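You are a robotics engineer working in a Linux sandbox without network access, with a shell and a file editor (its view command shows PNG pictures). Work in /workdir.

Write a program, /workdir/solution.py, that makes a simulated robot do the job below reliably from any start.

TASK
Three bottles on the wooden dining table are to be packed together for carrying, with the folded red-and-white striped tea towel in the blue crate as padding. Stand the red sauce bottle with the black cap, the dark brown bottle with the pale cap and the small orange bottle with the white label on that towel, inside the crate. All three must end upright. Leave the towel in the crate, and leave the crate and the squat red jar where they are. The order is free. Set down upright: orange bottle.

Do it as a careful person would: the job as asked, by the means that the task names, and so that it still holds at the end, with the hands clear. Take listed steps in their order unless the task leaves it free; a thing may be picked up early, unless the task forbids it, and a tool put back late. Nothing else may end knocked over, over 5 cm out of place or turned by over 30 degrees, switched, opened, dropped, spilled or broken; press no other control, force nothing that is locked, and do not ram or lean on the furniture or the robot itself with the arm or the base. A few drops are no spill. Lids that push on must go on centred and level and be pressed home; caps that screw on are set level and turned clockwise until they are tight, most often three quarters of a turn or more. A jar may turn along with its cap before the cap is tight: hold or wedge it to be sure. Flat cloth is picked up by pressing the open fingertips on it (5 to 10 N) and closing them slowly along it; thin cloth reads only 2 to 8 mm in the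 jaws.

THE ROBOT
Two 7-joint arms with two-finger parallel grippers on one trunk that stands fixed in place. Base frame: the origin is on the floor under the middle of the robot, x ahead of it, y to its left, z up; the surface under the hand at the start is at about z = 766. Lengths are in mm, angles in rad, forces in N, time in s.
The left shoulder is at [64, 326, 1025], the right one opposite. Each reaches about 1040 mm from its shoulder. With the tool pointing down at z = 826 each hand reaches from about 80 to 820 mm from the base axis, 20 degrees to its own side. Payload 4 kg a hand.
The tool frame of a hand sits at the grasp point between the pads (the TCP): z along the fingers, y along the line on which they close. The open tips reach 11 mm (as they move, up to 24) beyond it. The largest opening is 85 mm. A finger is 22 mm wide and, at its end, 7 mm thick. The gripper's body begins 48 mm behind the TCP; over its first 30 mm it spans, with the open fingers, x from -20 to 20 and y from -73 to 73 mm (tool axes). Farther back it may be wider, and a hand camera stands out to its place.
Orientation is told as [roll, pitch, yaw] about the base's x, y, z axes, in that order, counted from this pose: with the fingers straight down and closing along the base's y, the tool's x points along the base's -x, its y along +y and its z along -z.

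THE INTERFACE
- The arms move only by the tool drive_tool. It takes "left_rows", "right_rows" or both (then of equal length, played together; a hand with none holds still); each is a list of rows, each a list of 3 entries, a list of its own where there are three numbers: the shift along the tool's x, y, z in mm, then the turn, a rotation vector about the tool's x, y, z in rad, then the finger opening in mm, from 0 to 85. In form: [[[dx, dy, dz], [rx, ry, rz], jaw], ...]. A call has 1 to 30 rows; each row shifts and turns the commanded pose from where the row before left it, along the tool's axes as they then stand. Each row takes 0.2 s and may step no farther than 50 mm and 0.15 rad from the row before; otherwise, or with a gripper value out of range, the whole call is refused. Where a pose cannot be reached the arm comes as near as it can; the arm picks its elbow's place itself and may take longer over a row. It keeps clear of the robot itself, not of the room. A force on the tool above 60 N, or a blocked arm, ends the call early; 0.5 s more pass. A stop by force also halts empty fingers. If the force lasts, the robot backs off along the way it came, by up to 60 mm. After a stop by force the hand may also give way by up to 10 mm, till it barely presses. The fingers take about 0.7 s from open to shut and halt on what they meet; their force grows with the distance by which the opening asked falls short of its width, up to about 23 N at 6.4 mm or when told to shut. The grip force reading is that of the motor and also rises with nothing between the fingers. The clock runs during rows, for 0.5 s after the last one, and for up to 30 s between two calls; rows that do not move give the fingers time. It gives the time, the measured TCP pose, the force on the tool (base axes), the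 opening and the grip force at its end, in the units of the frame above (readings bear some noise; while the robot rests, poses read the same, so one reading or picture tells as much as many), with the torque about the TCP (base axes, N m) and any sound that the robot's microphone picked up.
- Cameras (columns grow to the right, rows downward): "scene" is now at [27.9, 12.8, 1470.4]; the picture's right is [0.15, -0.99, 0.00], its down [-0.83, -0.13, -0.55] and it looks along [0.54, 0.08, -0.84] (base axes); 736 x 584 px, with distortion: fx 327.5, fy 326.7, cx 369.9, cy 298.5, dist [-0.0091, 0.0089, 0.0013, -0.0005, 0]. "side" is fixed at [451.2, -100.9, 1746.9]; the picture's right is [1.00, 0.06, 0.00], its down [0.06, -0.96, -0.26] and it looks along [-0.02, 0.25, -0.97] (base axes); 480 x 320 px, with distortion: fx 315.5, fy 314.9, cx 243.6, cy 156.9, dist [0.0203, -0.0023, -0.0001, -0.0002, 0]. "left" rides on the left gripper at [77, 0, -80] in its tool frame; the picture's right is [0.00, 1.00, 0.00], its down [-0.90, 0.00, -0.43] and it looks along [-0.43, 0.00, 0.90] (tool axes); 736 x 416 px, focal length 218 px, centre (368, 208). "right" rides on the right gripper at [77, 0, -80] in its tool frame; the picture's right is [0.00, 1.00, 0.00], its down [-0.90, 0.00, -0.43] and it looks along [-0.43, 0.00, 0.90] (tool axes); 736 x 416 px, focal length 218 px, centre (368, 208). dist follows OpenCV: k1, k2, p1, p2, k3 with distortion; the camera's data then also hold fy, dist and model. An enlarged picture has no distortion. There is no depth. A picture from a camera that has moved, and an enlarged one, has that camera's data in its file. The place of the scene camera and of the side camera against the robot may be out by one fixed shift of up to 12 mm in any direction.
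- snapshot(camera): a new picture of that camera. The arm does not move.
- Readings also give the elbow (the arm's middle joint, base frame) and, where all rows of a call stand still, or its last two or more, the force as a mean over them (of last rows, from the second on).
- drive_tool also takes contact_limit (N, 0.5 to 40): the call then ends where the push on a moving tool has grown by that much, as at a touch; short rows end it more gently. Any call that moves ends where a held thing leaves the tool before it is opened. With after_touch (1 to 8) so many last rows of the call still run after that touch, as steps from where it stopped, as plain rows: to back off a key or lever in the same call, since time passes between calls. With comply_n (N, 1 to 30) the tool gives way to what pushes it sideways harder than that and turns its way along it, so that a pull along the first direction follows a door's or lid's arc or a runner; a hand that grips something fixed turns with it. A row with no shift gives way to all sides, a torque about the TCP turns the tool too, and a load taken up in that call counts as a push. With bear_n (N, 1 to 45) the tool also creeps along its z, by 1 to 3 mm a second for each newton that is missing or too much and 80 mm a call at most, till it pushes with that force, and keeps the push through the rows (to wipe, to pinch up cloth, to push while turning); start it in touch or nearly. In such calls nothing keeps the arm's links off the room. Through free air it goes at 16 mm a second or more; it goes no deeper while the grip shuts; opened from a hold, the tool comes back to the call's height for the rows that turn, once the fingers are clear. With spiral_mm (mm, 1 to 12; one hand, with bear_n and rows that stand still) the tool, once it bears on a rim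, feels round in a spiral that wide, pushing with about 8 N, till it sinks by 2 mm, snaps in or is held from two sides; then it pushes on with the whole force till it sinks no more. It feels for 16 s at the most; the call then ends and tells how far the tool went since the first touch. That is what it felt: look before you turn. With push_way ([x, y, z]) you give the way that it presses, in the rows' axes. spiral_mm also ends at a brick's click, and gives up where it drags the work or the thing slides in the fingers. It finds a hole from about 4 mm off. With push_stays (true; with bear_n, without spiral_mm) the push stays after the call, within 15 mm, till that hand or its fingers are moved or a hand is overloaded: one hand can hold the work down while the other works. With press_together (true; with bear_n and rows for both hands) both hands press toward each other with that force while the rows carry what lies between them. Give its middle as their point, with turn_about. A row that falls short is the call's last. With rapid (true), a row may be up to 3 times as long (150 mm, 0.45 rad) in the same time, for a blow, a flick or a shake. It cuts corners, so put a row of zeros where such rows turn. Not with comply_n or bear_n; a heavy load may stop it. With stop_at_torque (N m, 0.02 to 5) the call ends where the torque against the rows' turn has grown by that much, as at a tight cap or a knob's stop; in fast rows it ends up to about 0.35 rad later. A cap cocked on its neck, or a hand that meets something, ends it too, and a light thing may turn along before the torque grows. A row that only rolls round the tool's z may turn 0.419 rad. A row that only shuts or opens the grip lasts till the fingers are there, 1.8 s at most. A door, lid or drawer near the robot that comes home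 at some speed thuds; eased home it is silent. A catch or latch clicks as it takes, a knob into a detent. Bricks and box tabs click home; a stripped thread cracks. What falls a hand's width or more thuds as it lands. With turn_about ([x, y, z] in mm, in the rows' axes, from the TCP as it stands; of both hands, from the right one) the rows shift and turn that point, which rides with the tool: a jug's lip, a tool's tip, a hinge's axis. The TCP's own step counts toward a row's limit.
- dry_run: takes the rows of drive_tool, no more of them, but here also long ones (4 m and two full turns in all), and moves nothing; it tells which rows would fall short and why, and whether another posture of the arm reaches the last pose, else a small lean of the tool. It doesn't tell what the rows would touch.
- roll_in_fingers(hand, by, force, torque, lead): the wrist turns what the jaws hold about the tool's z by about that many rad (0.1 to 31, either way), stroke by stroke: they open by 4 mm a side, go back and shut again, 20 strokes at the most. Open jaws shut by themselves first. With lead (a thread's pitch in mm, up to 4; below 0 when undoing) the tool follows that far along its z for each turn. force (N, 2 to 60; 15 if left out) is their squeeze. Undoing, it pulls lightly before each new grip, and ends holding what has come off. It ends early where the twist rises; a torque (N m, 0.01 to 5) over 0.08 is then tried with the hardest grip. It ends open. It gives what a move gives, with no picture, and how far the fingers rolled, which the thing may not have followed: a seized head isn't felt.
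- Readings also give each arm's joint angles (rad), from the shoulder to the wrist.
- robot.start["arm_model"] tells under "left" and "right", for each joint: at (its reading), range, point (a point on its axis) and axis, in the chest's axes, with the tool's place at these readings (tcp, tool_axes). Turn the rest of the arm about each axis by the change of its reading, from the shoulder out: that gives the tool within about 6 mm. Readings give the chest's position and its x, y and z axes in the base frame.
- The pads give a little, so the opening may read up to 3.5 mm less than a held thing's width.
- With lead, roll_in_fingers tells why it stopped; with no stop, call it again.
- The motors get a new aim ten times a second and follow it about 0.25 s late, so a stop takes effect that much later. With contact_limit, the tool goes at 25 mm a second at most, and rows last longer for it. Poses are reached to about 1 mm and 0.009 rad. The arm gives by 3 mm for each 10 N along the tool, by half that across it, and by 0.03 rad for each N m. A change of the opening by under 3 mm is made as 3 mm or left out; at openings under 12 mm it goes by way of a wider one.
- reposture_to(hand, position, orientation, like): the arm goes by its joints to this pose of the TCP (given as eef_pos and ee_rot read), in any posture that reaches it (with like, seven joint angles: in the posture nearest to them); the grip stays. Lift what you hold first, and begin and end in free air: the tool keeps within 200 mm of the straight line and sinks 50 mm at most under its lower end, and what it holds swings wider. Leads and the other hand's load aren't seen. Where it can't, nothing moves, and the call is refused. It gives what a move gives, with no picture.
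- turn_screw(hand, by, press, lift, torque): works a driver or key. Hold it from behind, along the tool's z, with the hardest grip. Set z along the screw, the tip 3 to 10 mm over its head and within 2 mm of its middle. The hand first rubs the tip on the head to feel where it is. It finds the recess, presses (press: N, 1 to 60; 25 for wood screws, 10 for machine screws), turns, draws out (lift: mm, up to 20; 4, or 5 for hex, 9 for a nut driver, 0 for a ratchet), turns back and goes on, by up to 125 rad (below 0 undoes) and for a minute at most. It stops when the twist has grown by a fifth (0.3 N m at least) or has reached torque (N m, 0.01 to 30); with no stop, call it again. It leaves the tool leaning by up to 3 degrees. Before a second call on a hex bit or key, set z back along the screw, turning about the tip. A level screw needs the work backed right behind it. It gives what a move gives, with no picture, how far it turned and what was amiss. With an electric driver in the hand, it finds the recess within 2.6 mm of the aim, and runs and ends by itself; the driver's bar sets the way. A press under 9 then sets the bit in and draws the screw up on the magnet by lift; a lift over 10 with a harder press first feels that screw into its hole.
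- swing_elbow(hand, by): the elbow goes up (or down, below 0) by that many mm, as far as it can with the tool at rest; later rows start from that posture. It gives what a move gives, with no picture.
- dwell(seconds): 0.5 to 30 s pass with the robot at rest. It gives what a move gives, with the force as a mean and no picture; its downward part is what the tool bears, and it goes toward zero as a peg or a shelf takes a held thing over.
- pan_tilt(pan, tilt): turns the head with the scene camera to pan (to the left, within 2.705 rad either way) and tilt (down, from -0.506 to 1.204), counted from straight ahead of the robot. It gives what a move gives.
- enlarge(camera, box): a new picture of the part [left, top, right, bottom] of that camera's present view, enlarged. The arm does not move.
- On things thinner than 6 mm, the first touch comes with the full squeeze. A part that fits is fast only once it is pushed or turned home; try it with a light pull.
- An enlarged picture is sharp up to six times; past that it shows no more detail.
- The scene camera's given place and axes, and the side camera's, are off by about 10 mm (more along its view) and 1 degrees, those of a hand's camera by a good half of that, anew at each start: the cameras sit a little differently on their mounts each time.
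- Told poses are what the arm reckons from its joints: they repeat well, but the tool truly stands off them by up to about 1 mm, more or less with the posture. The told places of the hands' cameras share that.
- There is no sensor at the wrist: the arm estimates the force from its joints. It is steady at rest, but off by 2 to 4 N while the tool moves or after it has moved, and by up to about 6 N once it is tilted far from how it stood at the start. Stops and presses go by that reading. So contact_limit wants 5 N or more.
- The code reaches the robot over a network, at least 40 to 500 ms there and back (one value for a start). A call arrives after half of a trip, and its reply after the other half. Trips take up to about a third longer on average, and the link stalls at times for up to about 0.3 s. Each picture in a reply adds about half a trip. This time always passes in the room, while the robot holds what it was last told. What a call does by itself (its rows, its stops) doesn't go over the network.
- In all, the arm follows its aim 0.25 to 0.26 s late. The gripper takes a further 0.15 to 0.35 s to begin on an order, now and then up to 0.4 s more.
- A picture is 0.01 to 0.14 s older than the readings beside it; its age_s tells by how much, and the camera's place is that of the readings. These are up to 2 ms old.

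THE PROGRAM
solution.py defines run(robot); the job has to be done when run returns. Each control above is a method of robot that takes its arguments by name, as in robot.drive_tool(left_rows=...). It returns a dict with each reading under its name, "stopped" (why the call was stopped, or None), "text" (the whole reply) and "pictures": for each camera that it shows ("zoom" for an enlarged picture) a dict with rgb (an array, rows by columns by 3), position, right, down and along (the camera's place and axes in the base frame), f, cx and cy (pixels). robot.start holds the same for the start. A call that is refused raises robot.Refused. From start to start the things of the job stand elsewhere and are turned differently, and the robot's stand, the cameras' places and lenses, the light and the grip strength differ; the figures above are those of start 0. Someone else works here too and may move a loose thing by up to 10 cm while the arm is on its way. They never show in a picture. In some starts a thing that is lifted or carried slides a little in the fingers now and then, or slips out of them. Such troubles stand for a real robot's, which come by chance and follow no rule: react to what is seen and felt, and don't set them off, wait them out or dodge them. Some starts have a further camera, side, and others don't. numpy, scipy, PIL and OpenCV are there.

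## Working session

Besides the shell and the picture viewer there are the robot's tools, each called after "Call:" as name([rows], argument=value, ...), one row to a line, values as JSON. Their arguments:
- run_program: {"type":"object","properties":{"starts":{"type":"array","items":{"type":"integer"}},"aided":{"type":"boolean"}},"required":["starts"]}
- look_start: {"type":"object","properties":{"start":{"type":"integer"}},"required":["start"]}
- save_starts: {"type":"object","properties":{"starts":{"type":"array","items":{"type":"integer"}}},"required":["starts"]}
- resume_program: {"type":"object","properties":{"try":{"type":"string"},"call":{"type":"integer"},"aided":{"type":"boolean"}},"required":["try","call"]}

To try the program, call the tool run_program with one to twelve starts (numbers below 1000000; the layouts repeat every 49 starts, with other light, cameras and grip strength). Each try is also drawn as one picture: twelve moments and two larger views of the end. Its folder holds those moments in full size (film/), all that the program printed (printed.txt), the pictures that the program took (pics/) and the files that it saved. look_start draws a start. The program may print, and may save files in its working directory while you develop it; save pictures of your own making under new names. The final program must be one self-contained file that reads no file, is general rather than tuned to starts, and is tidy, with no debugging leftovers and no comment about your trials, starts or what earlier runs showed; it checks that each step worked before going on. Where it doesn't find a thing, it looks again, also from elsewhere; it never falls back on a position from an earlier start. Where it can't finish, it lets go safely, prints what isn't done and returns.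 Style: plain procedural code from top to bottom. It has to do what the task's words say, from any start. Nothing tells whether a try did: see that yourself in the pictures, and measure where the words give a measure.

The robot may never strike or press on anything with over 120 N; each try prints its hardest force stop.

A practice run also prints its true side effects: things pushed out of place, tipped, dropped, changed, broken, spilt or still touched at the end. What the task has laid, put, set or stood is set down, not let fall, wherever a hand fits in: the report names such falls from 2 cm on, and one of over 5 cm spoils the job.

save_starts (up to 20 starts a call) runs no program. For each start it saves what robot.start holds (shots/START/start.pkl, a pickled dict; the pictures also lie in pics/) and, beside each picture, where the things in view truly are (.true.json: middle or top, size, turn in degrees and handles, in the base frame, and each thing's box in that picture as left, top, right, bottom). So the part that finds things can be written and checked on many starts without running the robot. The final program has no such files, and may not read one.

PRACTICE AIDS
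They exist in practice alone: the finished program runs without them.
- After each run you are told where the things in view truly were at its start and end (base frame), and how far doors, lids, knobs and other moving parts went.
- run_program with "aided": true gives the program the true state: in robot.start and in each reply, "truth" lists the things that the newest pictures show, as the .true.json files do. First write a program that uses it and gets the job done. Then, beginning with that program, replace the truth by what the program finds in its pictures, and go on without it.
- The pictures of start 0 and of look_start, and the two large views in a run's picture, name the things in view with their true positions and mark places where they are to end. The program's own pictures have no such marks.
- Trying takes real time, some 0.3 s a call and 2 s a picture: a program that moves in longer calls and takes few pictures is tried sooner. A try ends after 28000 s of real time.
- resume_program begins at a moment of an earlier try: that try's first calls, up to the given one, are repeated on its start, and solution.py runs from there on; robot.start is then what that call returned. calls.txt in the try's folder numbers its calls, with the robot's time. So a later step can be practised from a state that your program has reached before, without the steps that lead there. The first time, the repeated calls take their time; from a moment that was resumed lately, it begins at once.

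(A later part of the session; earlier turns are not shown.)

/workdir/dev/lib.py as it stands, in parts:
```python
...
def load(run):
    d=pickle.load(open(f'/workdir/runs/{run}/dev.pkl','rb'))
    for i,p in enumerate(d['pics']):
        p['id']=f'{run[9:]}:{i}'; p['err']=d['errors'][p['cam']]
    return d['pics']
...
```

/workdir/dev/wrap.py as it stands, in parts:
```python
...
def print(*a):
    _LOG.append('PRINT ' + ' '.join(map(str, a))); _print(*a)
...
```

Call:
run_program(starts=[39,40,41,42,43,44,45,46,47,48])

```text
start 39: the program ran to its end; ended at 138 s after 95 calls; force stops 0; side effects: none; picture: runs/022_start39/film.png
truly, at the start (base frame, mm): hot sauce bottle middle [522.0, -206.0, 851.0], turned -78.0 degrees; folded tea towel middle [470.0, 30.0, 778.0], turned 90.0 degrees; soy sauce bottle middle [275.0, 243.0, 841.0], turned 147.0 degrees; plant food bottle middle [550.0, 273.0, 826.0], turned 38.0 degrees; jar middle [650.0, 330.0, 826.0], turned 90.0 degrees; recycling crate middle [470.0, 30.0, 816.0], turned 90.0 degrees
truly, at the end (base frame, mm): hot sauce bottle middle [474.0, -10.0, 872.0], turned -127.0 degrees; folded tea towel middle [470.0, 30.0, 778.0], turned 90.0 degrees; soy sauce bottle middle [443.0, 53.0, 862.0], turned 148.0 degrees; plant food bottle middle [507.0, 43.0, 847.0], turned 38.0 degrees; jar middle [650.0, 330.0, 826.0], turned 90.0 degrees
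All three bottles stand upright on the towel.

start 40: the program ran to its end; ended at 144 s after 98 calls; force stops 0; side effects: none; picture: runs/022_start40/film.png
truly, at the start (base frame, mm): hot sauce bottle middle [543.0, -196.0, 851.0], turned -118.0 degrees; folded tea towel middle [470.0, 30.0, 778.0], turned 90.0 degrees; soy sauce bottle middle [310.0, 433.0, 841.0], turned -116.0 degrees; plant food bottle middle [460.0, 243.0, 826.0], turned -89.0 degrees; jar middle [650.0, 330.0, 826.0], turned 90.0 degrees; recycling crate middle [470.0, 30.0, 816.0], turned 90.0 degrees
truly, at the end (base frame, mm): hot sauce bottle middle [471.0, -8.0, 872.0], turned -161.0 degrees; folded tea towel middle [470.0, 30.0, 778.0], turned 90.0 degrees; soy sauce bottle middle [444.0, 56.0, 862.0], turned -116.0 degrees; plant food bottle middle [504.0, 46.0, 847.0], turned -90.0 degrees; jar middle [650.0, 330.0, 826.0], turned 90.0 degrees
All three bottles stand upright on the towel.

start 41: the program ran to its end; ended at 153 s after 98 calls; force stops 0; side effects: none; picture: runs/022_start41/film.png
truly, at the start (base frame, mm): hot sauce bottle middle [563.0, -229.0, 851.0], turned 134.0 degrees; folded tea towel middle [470.0, 30.0, 778.0], turned 90.0 degrees; soy sauce bottle middle [372.0, 330.0, 841.0], turned -18.0 degrees; plant food bottle middle [688.0, 222.0, 826.0], turned 56.0 degrees; jar middle [650.0, 330.0, 826.0], turned 90.0 degrees; recycling crate middle [470.0, 30.0, 816.0], turned 90.0 degrees
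truly, at the end (base frame, mm): hot sauce bottle middle [468.0, -6.0, 872.0], turned 91.0 degrees; folded tea towel middle [470.0, 30.0, 778.0], turned 90.0 degrees; soy sauce bottle middle [444.0, 55.0, 862.0], turned -18.0 degrees; plant food bottle middle [506.0, 47.0, 847.0], turned 56.0 degrees; jar middle [650.0, 330.0, 826.0], turned 90.0 degrees
All three bottles stand upright on the towel.

start 42: the program ran to its end; ended at 144 s after 98 calls; force stops 0; side effects: none; picture: runs/022_start42/film.png
truly, at the start (base frame, mm): hot sauce bottle middle [488.0, -360.0, 851.0], turned -25.0 degrees; folded tea towel middle [470.0, 30.0, 778.0], turned 90.0 degrees; soy sauce bottle middle [379.0, 270.0, 841.0], turned -163.0 degrees; plant food bottle middle [488.0, 282.0, 826.0], turned -28.0 degrees; jar middle [650.0, 330.0, 826.0], turned 90.0 degrees; recycling crate middle [470.0, 30.0, 816.0], turned 90.0 degrees
truly, at the end (base frame, mm): hot sauce bottle middle [473.0, -7.0, 872.0], turned -53.0 degrees; folded tea towel middle [470.0, 30.0, 778.0], turned 90.0 degrees; soy sauce bottle middle [446.0, 59.0, 862.0], turned -163.0 degrees; plant food bottle middle [506.0, 46.0, 847.0], turned -28.0 degrees; jar middle [650.0, 330.0, 826.0], turned 90.0 degrees
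All three bottles stand upright on the towel.

start 43: the program ran to its end; ended at 171 s after 98 calls; force stops 0; side effects: none; picture: runs/022_start43/film.png
truly, at the start (base frame, mm): hot sauce bottle middle [433.0, -337.0, 851.0], turned -71.0 degrees; folded tea towel middle [470.0, 30.0, 778.0], turned 90.0 degrees; soy sauce bottle middle [356.0, 293.0, 841.0], turned -91.0 degrees; plant food bottle middle [469.0, 221.0, 826.0], turned -42.0 degrees; jar middle [650.0, 330.0, 826.0], turned 90.0 degrees; recycling crate middle [470.0, 30.0, 816.0], turned 90.0 degrees
truly, at the end (base frame, mm): hot sauce bottle middle [477.0, -7.0, 872.0], turned -94.0 degrees; folded tea towel middle [470.0, 30.0, 778.0], turned 90.0 degrees; soy sauce bottle middle [443.0, 57.0, 862.0], turned -89.0 degrees; plant food bottle middle [502.0, 46.0, 847.0], turned -42.0 degrees; jar middle [650.0, 330.0, 826.0], turned 90.0 degrees
All three bottles stand upright on the towel.

start 44: the program ran to its end; ended at 156 s after 95 calls; force stops 0; side effects: none; picture: runs/022_start44/film.png
truly, at the start (base frame, mm): hot sauce bottle middle [274.0, -400.0, 851.0], turned -75.0 degrees; folded tea towel middle [470.0, 30.0, 778.0], turned 90.0 degrees; soy sauce bottle middle [229.0, 114.0, 841.0], turned 113.0 degrees; plant food bottle middle [558.0, 367.0, 826.0], turned -117.0 degrees; recycling crate middle [470.0, 30.0, 816.0], turned 90.0 degrees; jar middle [650.0, 330.0, 826.0], turned 90.0 degrees
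truly, at the end (base frame, mm): hot sauce bottle middle [473.0, -7.0, 872.0], turned -90.0 degrees; folded tea towel middle [470.0, 30.0, 778.0], turned 90.0 degrees; soy sauce bottle middle [445.0, 55.0, 862.0], turned 127.0 degrees; plant food bottle middle [507.0, 46.0, 847.0], turned -118.0 degrees; jar middle [650.0, 330.0, 826.0], turned 90.0 degrees
All three bottles stand upright on the towel.

start 45: the program ran to its end; ended at 148 s after 95 calls; force stops 0; side effects: none; picture: runs/022_start45/film.png
truly, at the start (base frame, mm): hot sauce bottle middle [399.0, -260.0, 851.0], turned -41.0 degrees; folded tea towel middle [470.0, 30.0, 778.0], turned 90.0 degrees; soy sauce bottle middle [481.0, 302.0, 841.0], turned 88.0 degrees; plant food bottle middle [568.0, 212.0, 826.0], turned 50.0 degrees; recycling crate middle [470.0, 30.0, 816.0], turned 90.0 degrees; jar middle [650.0, 330.0, 826.0], turned 90.0 degrees
truly, at the end (base frame, mm): hot sauce bottle middle [474.0, -6.0, 872.0], turned -84.0 degrees; folded tea towel middle [470.0, 30.0, 778.0], turned 90.0 degrees; soy sauce bottle middle [442.0, 55.0, 862.0], turned 88.0 degrees; plant food bottle middle [502.0, 46.0, 847.0], turned 50.0 degrees; jar middle [650.0, 330.0, 826.0], turned 90.0 degrees
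All three bottles stand upright on the towel.

start 46: the program ran to its end; ended at 158 s after 110 calls; force stops 0; side effects: none; picture: runs/022_start46/film.png
truly, at the start (base frame, mm): hot sauce bottle middle [290.0, -54.0, 851.0], turned -76.0 degrees; folded tea towel middle [470.0, 30.0, 778.0], turned 90.0 degrees; soy sauce bottle middle [268.0, 164.0, 841.0], turned 72.0 degrees; plant food bottle middle [436.0, 330.0, 826.0], turned -177.0 degrees; recycling crate middle [470.0, 30.0, 816.0], turned 90.0 degrees; jar middle [650.0, 330.0, 826.0], turned 90.0 degrees
truly, at the end (base frame, mm): hot sauce bottle middle [470.0, -7.0, 872.0], turned -52.0 degrees; folded tea towel middle [470.0, 30.0, 778.0], turned 90.0 degrees; soy sauce bottle middle [444.0, 55.0, 862.0], turned 69.0 degrees; plant food bottle middle [504.0, 47.0, 847.0], turned -170.0 degrees; jar middle [650.0, 330.0, 826.0], turned 90.0 degrees
Trying again: stopped in row 2 (left hand): the held thing left the tool; the commanded pose is now the measured one.
All three bottles stand upright on the towel.

start 47: the program ran to its end; ended at 210 s after 126 calls; force stops 0; side effects: none; picture: runs/022_start47/film.png
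truly, at the start (base frame, mm): hot sauce bottle middle [382.0, -288.0, 851.0], turned 10.0 degrees; folded tea towel middle [470.0, 30.0, 778.0], turned 90.0 degrees; soy sauce bottle middle [265.0, 322.0, 841.0], turned 146.0 degrees; plant food bottle middle [387.0, 339.0, 826.0], turned 110.0 degrees; jar middle [650.0, 330.0, 826.0], turned 90.0 degrees; recycling crate middle [470.0, 30.0, 816.0], turned 90.0 degrees
truly, at the end (base frame, mm): hot sauce bottle middle [476.0, -6.0, 872.0], turned -14.0 degrees; folded tea towel middle [470.0, 30.0, 778.0], turned 90.0 degrees; soy sauce bottle middle [443.0, 56.0, 862.0], turned 149.0 degrees; plant food bottle middle [505.0, 46.0, 847.0], turned 111.0 degrees; jar middle [650.0, 330.0, 826.0], turned 90.0 degrees
Trying again: stopped in row 2 (left hand): the held thing left the tool; the commanded pose is now the measured one.
Trying again: stopped in row 5 (left hand): the held thing left the tool; the commanded pose is now the measured one.
All three bottles stand upright on the towel.

start 48: the program ran to its end; ended at 170 s after 98 calls; force stops 0; side effects: none; picture: runs/022_start48/film.png
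truly, at the start (base frame, mm): hot sauce bottle middle [361.0, -268.0, 851.0], turned -169.0 degrees; folded tea towel middle [470.0, 30.0, 778.0], turned 90.0 degrees; soy sauce bottle middle [310.0, 321.0, 841.0], turned 84.0 degrees; plant food bottle middle [298.0, 249.0, 826.0], turned 83.0 degrees; recycling crate middle [470.0, 30.0, 816.0], turned 90.0 degrees; jar middle [650.0, 330.0, 826.0], turned 90.0 degrees
truly, at the end (base frame, mm): hot sauce bottle middle [474.0, -9.0, 872.0], turned 157.0 degrees; folded tea towel middle [470.0, 30.0, 778.0], turned 90.0 degrees; soy sauce bottle middle [443.0, 53.0, 862.0], turned 84.0 degrees; plant food bottle middle [503.0, 46.0, 847.0], turned 83.0 degrees; jar middle [650.0, 330.0, 826.0], turned 90.0 degrees
All three bottles stand upright on the towel.
```

```bash
cd /workdir && sed -n 28,100p runs/022_start47/calls.txt | tr '\n' ';'; echo; ls runs/022_start47/pics | tr '\n' ' '; echo; ls runs/022_start47/film; md5sum solution.py runs/022_start47/solution.py; sed -n 28,70p runs/022_start46/calls.txt | tr '\n' ';'
```

```text
28 56.8 s reposture_to;29 57.2 s dry_run;30 59.3 s drive_tool;31 59.7 s snapshot;32 60.3 s dry_run;33 61.4 s drive_tool;34 61.8 s snapshot;35 67.0 s drive_tool;36 67.3 s snapshot;37 70.2 s drive_tool;38 70.5 s snapshot;39 72.6 s drive_tool;40 74.2 s drive_tool;41 76.5 s dwell;42 78.3 s drive_tool;43 79.9 s drive_tool;44 80.3 s dry_run;45 81.7 s drive_tool;46 82.1 s snapshot;47 87.3 s drive_tool;48 87.7 s snapshot;49 90.6 s drive_tool;50 91.0 s snapshot;51 93.1 s drive_tool;52 94.3 s drive_tool;53 94.6 s snapshot;54 97.0 s drive_tool;55 97.3 s dry_run;56 100.4 s drive_tool;57 100.7 s snapshot;58 102.2 s drive_tool;59 104.4 s drive_tool;60 106.9 s drive_tool;61 108.4 s drive_tool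;62 110.2 s drive_tool;63 110.7 s snapshot;64 111.3 s dry_run;65 114.0 s drive_tool;66 114.3 s snapshot;67 118.2 s drive_tool;68 118.6 s snapshot;69 121.5 s drive_tool;70 121.8 s snapshot;71 123.9 s drive_tool;72 125.2 s drive_tool;73 125.6 s snapshot;74 127.8 s drive_tool;75 130.2 s dwell;76 132.0 s drive_tool;77 132.4 s dry_run;78 133.8 s drive_tool;79 134.1 s snapshot;80 138.1 s drive_tool;81 138.5 s snapshot;82 141.3 s drive_tool;83 141.7 s snapshot;84 143.6 s drive_tool;85 144.8 s drive_tool;86 145.1 s snapshot;87 147.4 s drive_tool;88 147.8 s dry_run;89 150.9 s drive_tool;90 151.3 s snapshot;91 152.8 s drive_tool;92 154.8 s drive_tool;93 157.3 s drive_tool;94 159.0 s drive_tool;95 160.9 s drive_tool;96 161.3 s snapshot;97 163.2 s drive_tool;98 168.4 s reposture_to;99 168.8 s dry_run;100 170.8 s drive_tool;
000_left.json 000_left.png 000_right.json 000_right.png 000_scene.json 000_scene.png 000_side.json 000_side.png 008_scene.json 008_scene.png 011_left.json 011_left.png 015_left.json 015_left.png 018_left.json 018_left.png 025_right.json 025_right.png 029_right.json 029_right.png 032_right.json 032_right.png 039_left.json 039_left.png 042_left.json 042_left.png 045_left.json 045_left.png 047_left.json 047_left.png 057_left.json 057_left.png 060_left.json 060_left.png 062_left.json 062_left.png 066_left.json 066_left.png 071_left.json 071_left.png 078_left.json 078_left.png 082_left.json 082_left.png 084_left.json 084_left.png 087_left.json 087_left.png 090_left.json 090_left.png 097_left.json 097_left.png 100_left.json 100_left.png 102_left.json 102_left.png 105_left.json 105_left.png 110_left.json 110_left.png 117_left.json 117_left.png 123_right.json 123_right.png 126_right.json 126_right.png 128_right.json 128_right.png 131_right.json 131_right.png 134_right.json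 134_right.png 139_right.json 139_right.png 146_right.json 146_right.png 149_right.json 149_right.png 
00_0s.png
01_19s.png
02_35s.png
03_48s.png
04_67s.png
05_78s.png
06_100s.png
07_114s.png
08_138s.png
09_157s.png
10_190s.png
11_210s.png
224f8407950fab5e1c9aa2f6614c8b87  solution.py
224f8407950fab5e1c9aa2f6614c8b87  runs/022_start47/solution.py
28 50.7 s reposture_to;29 50.9 s dry_run;30 53.1 s drive_tool;31 53.2 s snapshot;32 53.5 s dry_run;33 55.0 s drive_tool;34 55.2 s snapshot;35 60.1 s drive_tool;36 60.2 s snapshot;37 62.8 s drive_tool;38 62.9 s snapshot;39 64.7 s drive_tool;40 66.4 s drive_tool;41 66.5 s snapshot;42 68.5 s drive_tool;43 68.6 s dry_run;44 71.4 s drive_tool;45 71.5 s snapshot;46 72.8 s drive_tool;47 74.7 s drive_tool;48 76.7 s drive_tool;49 78.1 s drive_tool;50 79.5 s drive_tool;51 79.7 s snapshot;52 80.0 s dry_run;53 82.6 s drive_tool;54 82.8 s snapshot;55 87.2 s drive_tool;56 87.3 s snapshot;57 89.9 s drive_tool;58 90.0 s snapshot;59 91.6 s drive_tool;60 92.8 s drive_tool;61 94.9 s dwell;62 96.6 s drive_tool;63 97.9 s drive_tool;64 98.0 s dry_run;65 99.3 s drive_tool;66 99.4 s snapshot;67 103.1 s drive_tool;68 103.2 s snapshot;69 105.9 s drive_tool;70 106.0 s snapshot;
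```

View /workdir/runs/022_start47/film.png

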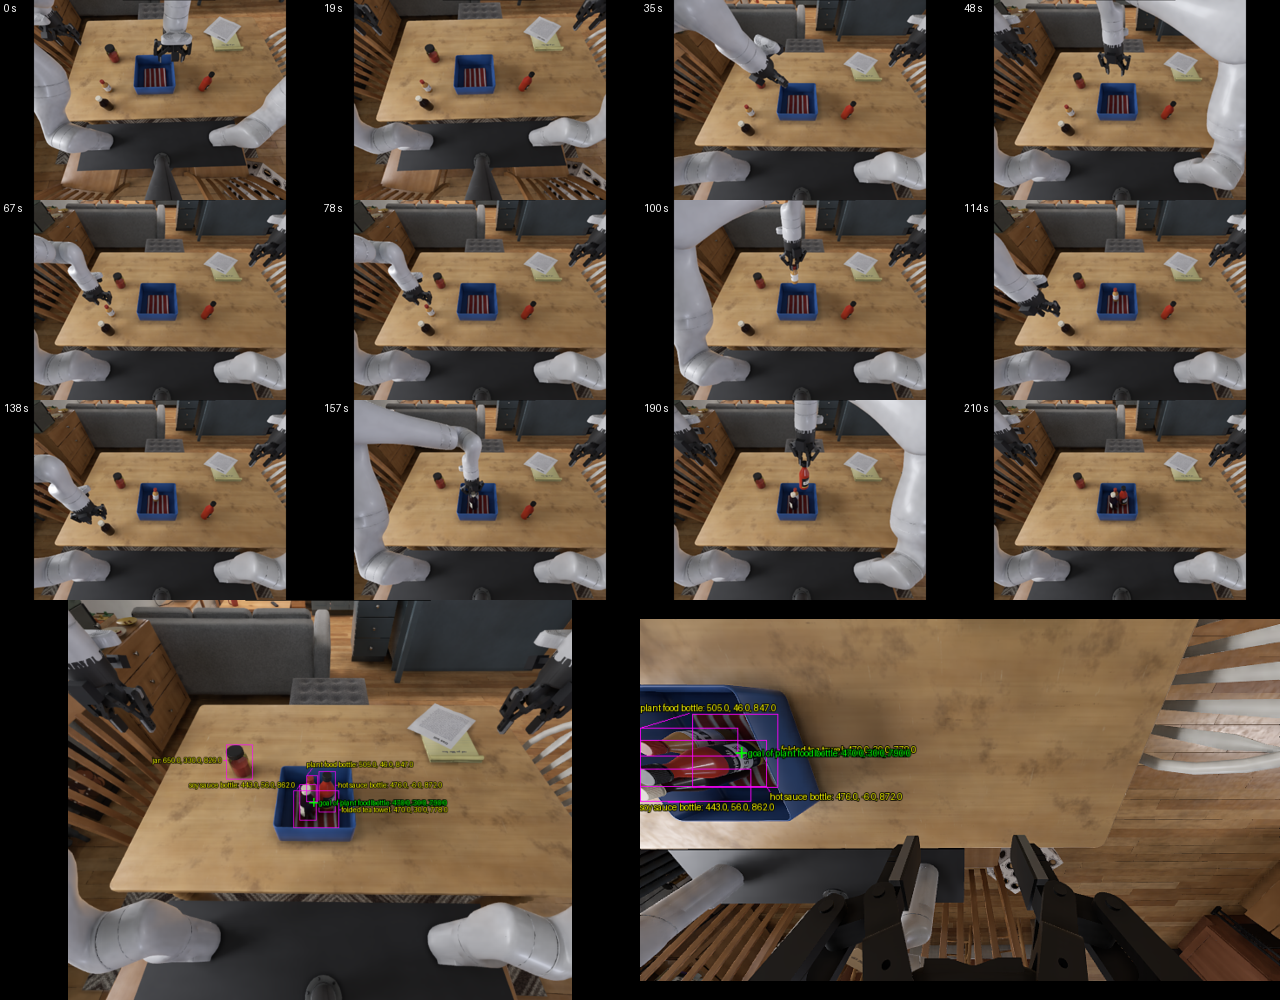

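```bash
cd /workdir && python - <<'EOF'
from PIL import Image, ImageDraw
import json
names=['084_left','087_left','090_left','105_left']
ims=[Image.open(f'runs/022_start47/pics/{n}.png').convert('RGB') for n in names]
W,H=ims[0].size
out=Image.new('RGB',(2*W,2*H))
for i,(n,im) in enumerate(zip(names,ims)):
    j=json.load(open(f'runs/022_start47/pics/{n}.json')); print(n, j.get('position'))
    ImageDraw.Draw(im).text((5,5),n,fill=(255,255,0)); out.paste(im,((i%2)*W,(i//2)*H))
out.save('view/slip47.png')
EOF
```

```text
084_left [342.8, 319.7, 1037.5]
087_left [340.8, 320.2, 993.5]
090_left [340.8, 321.2, 1038.9]
105_left [339.5, 350.8, 1037.8]
```

View /workdir/view/slip47.png

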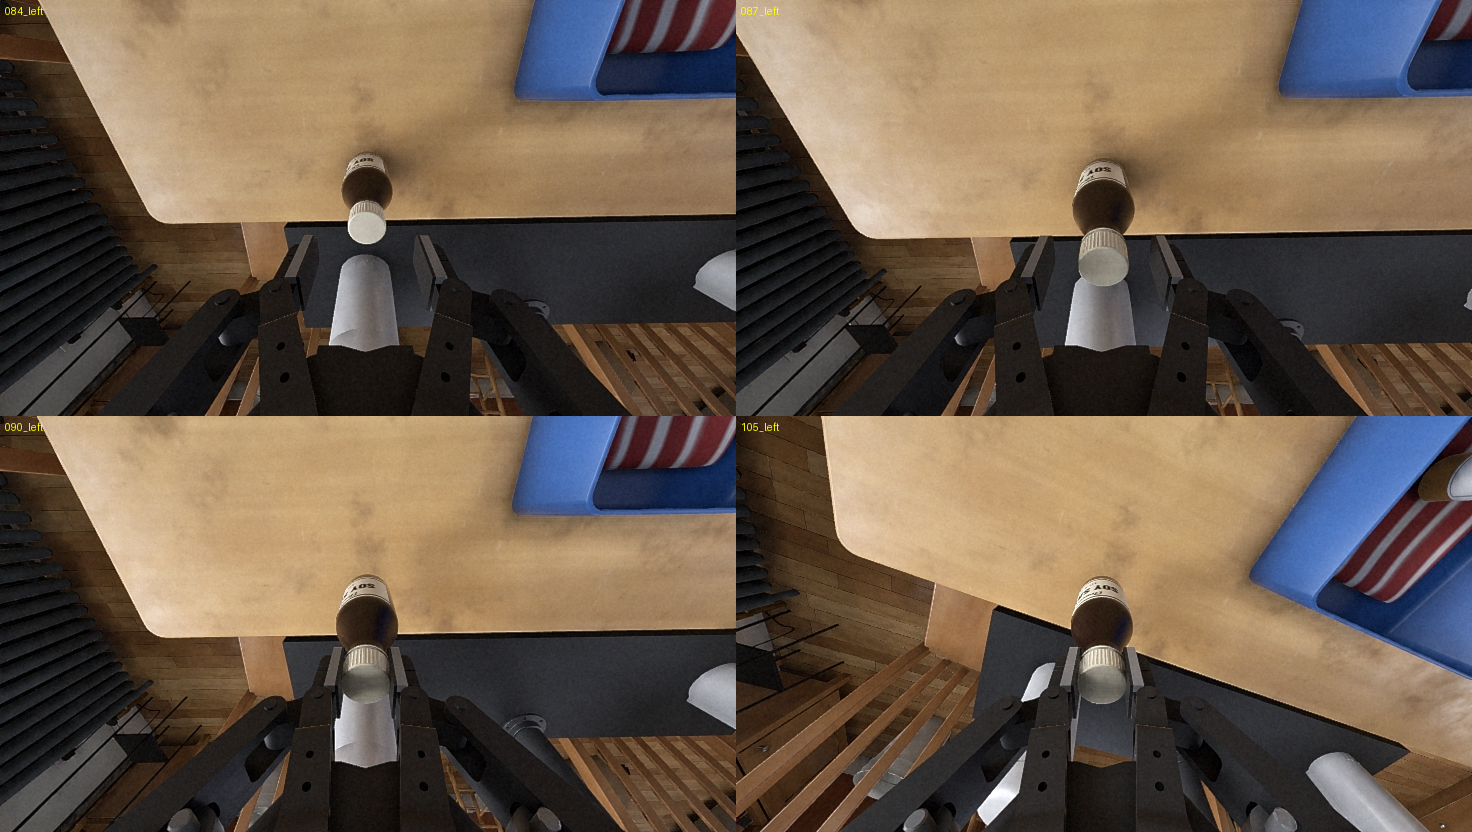

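View /workdir/runs/022_start46/film.png

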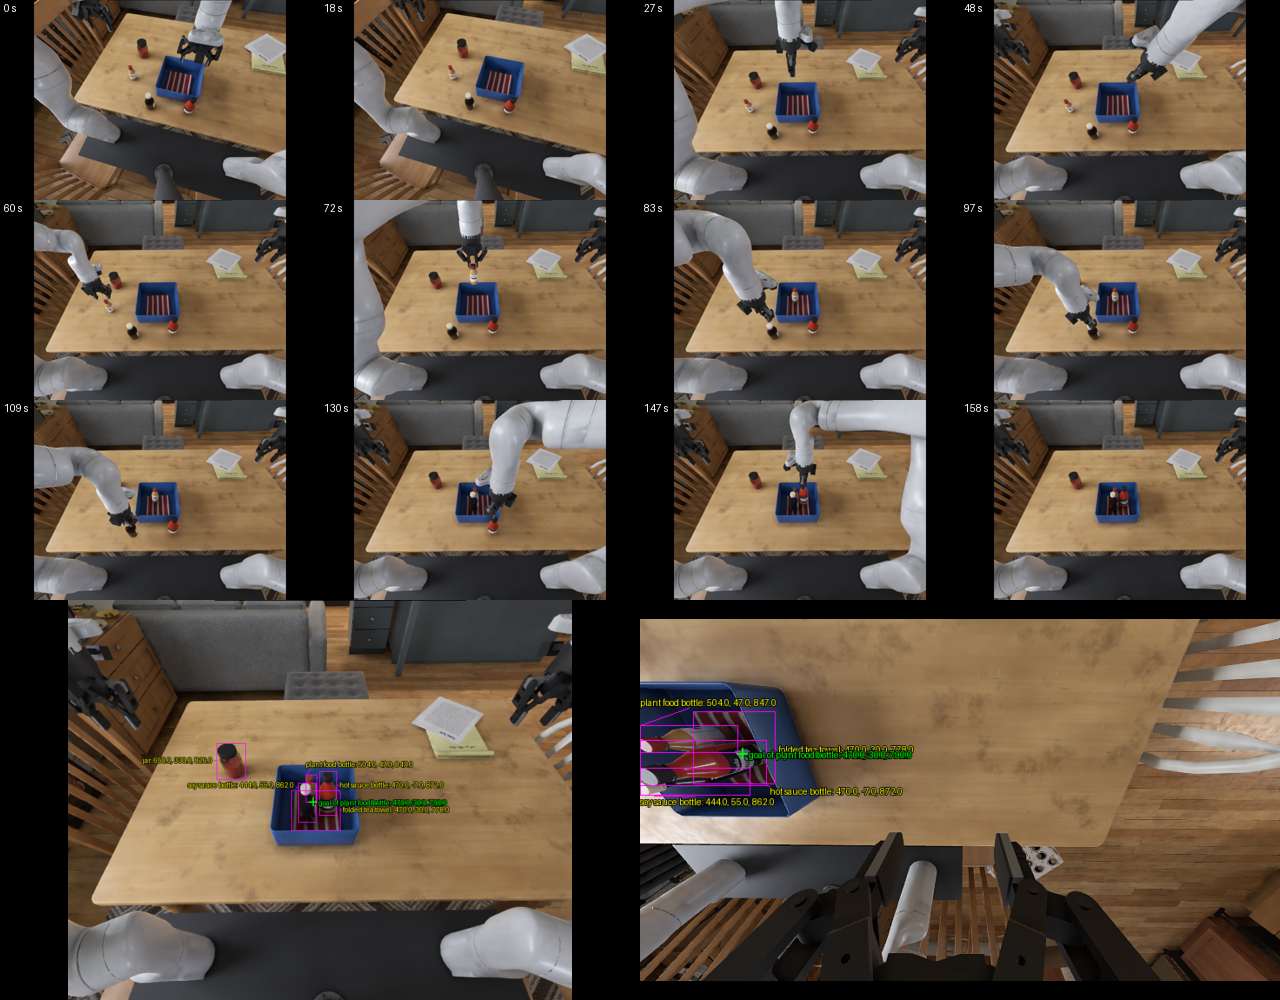

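```bash
cd /workdir && md5sum solution.py runs/02[12]_*/solution.py | awk '{print $1}' | sort | uniq -c; grep -c "left the tool" runs/02[12]_*/printed.txt | grep -v ":0"; grep -L "All three bottles stand upright" runs/02[12]_*/printed.txt; grep -n "open(\|pickle\|truth\|FAULT" solution.py
```

```text
     23 224f8407950fab5e1c9aa2f6614c8b87
runs/021_start122/printed.txt:2
runs/022_start46/printed.txt:1
runs/022_start47/printed.txt:2
```

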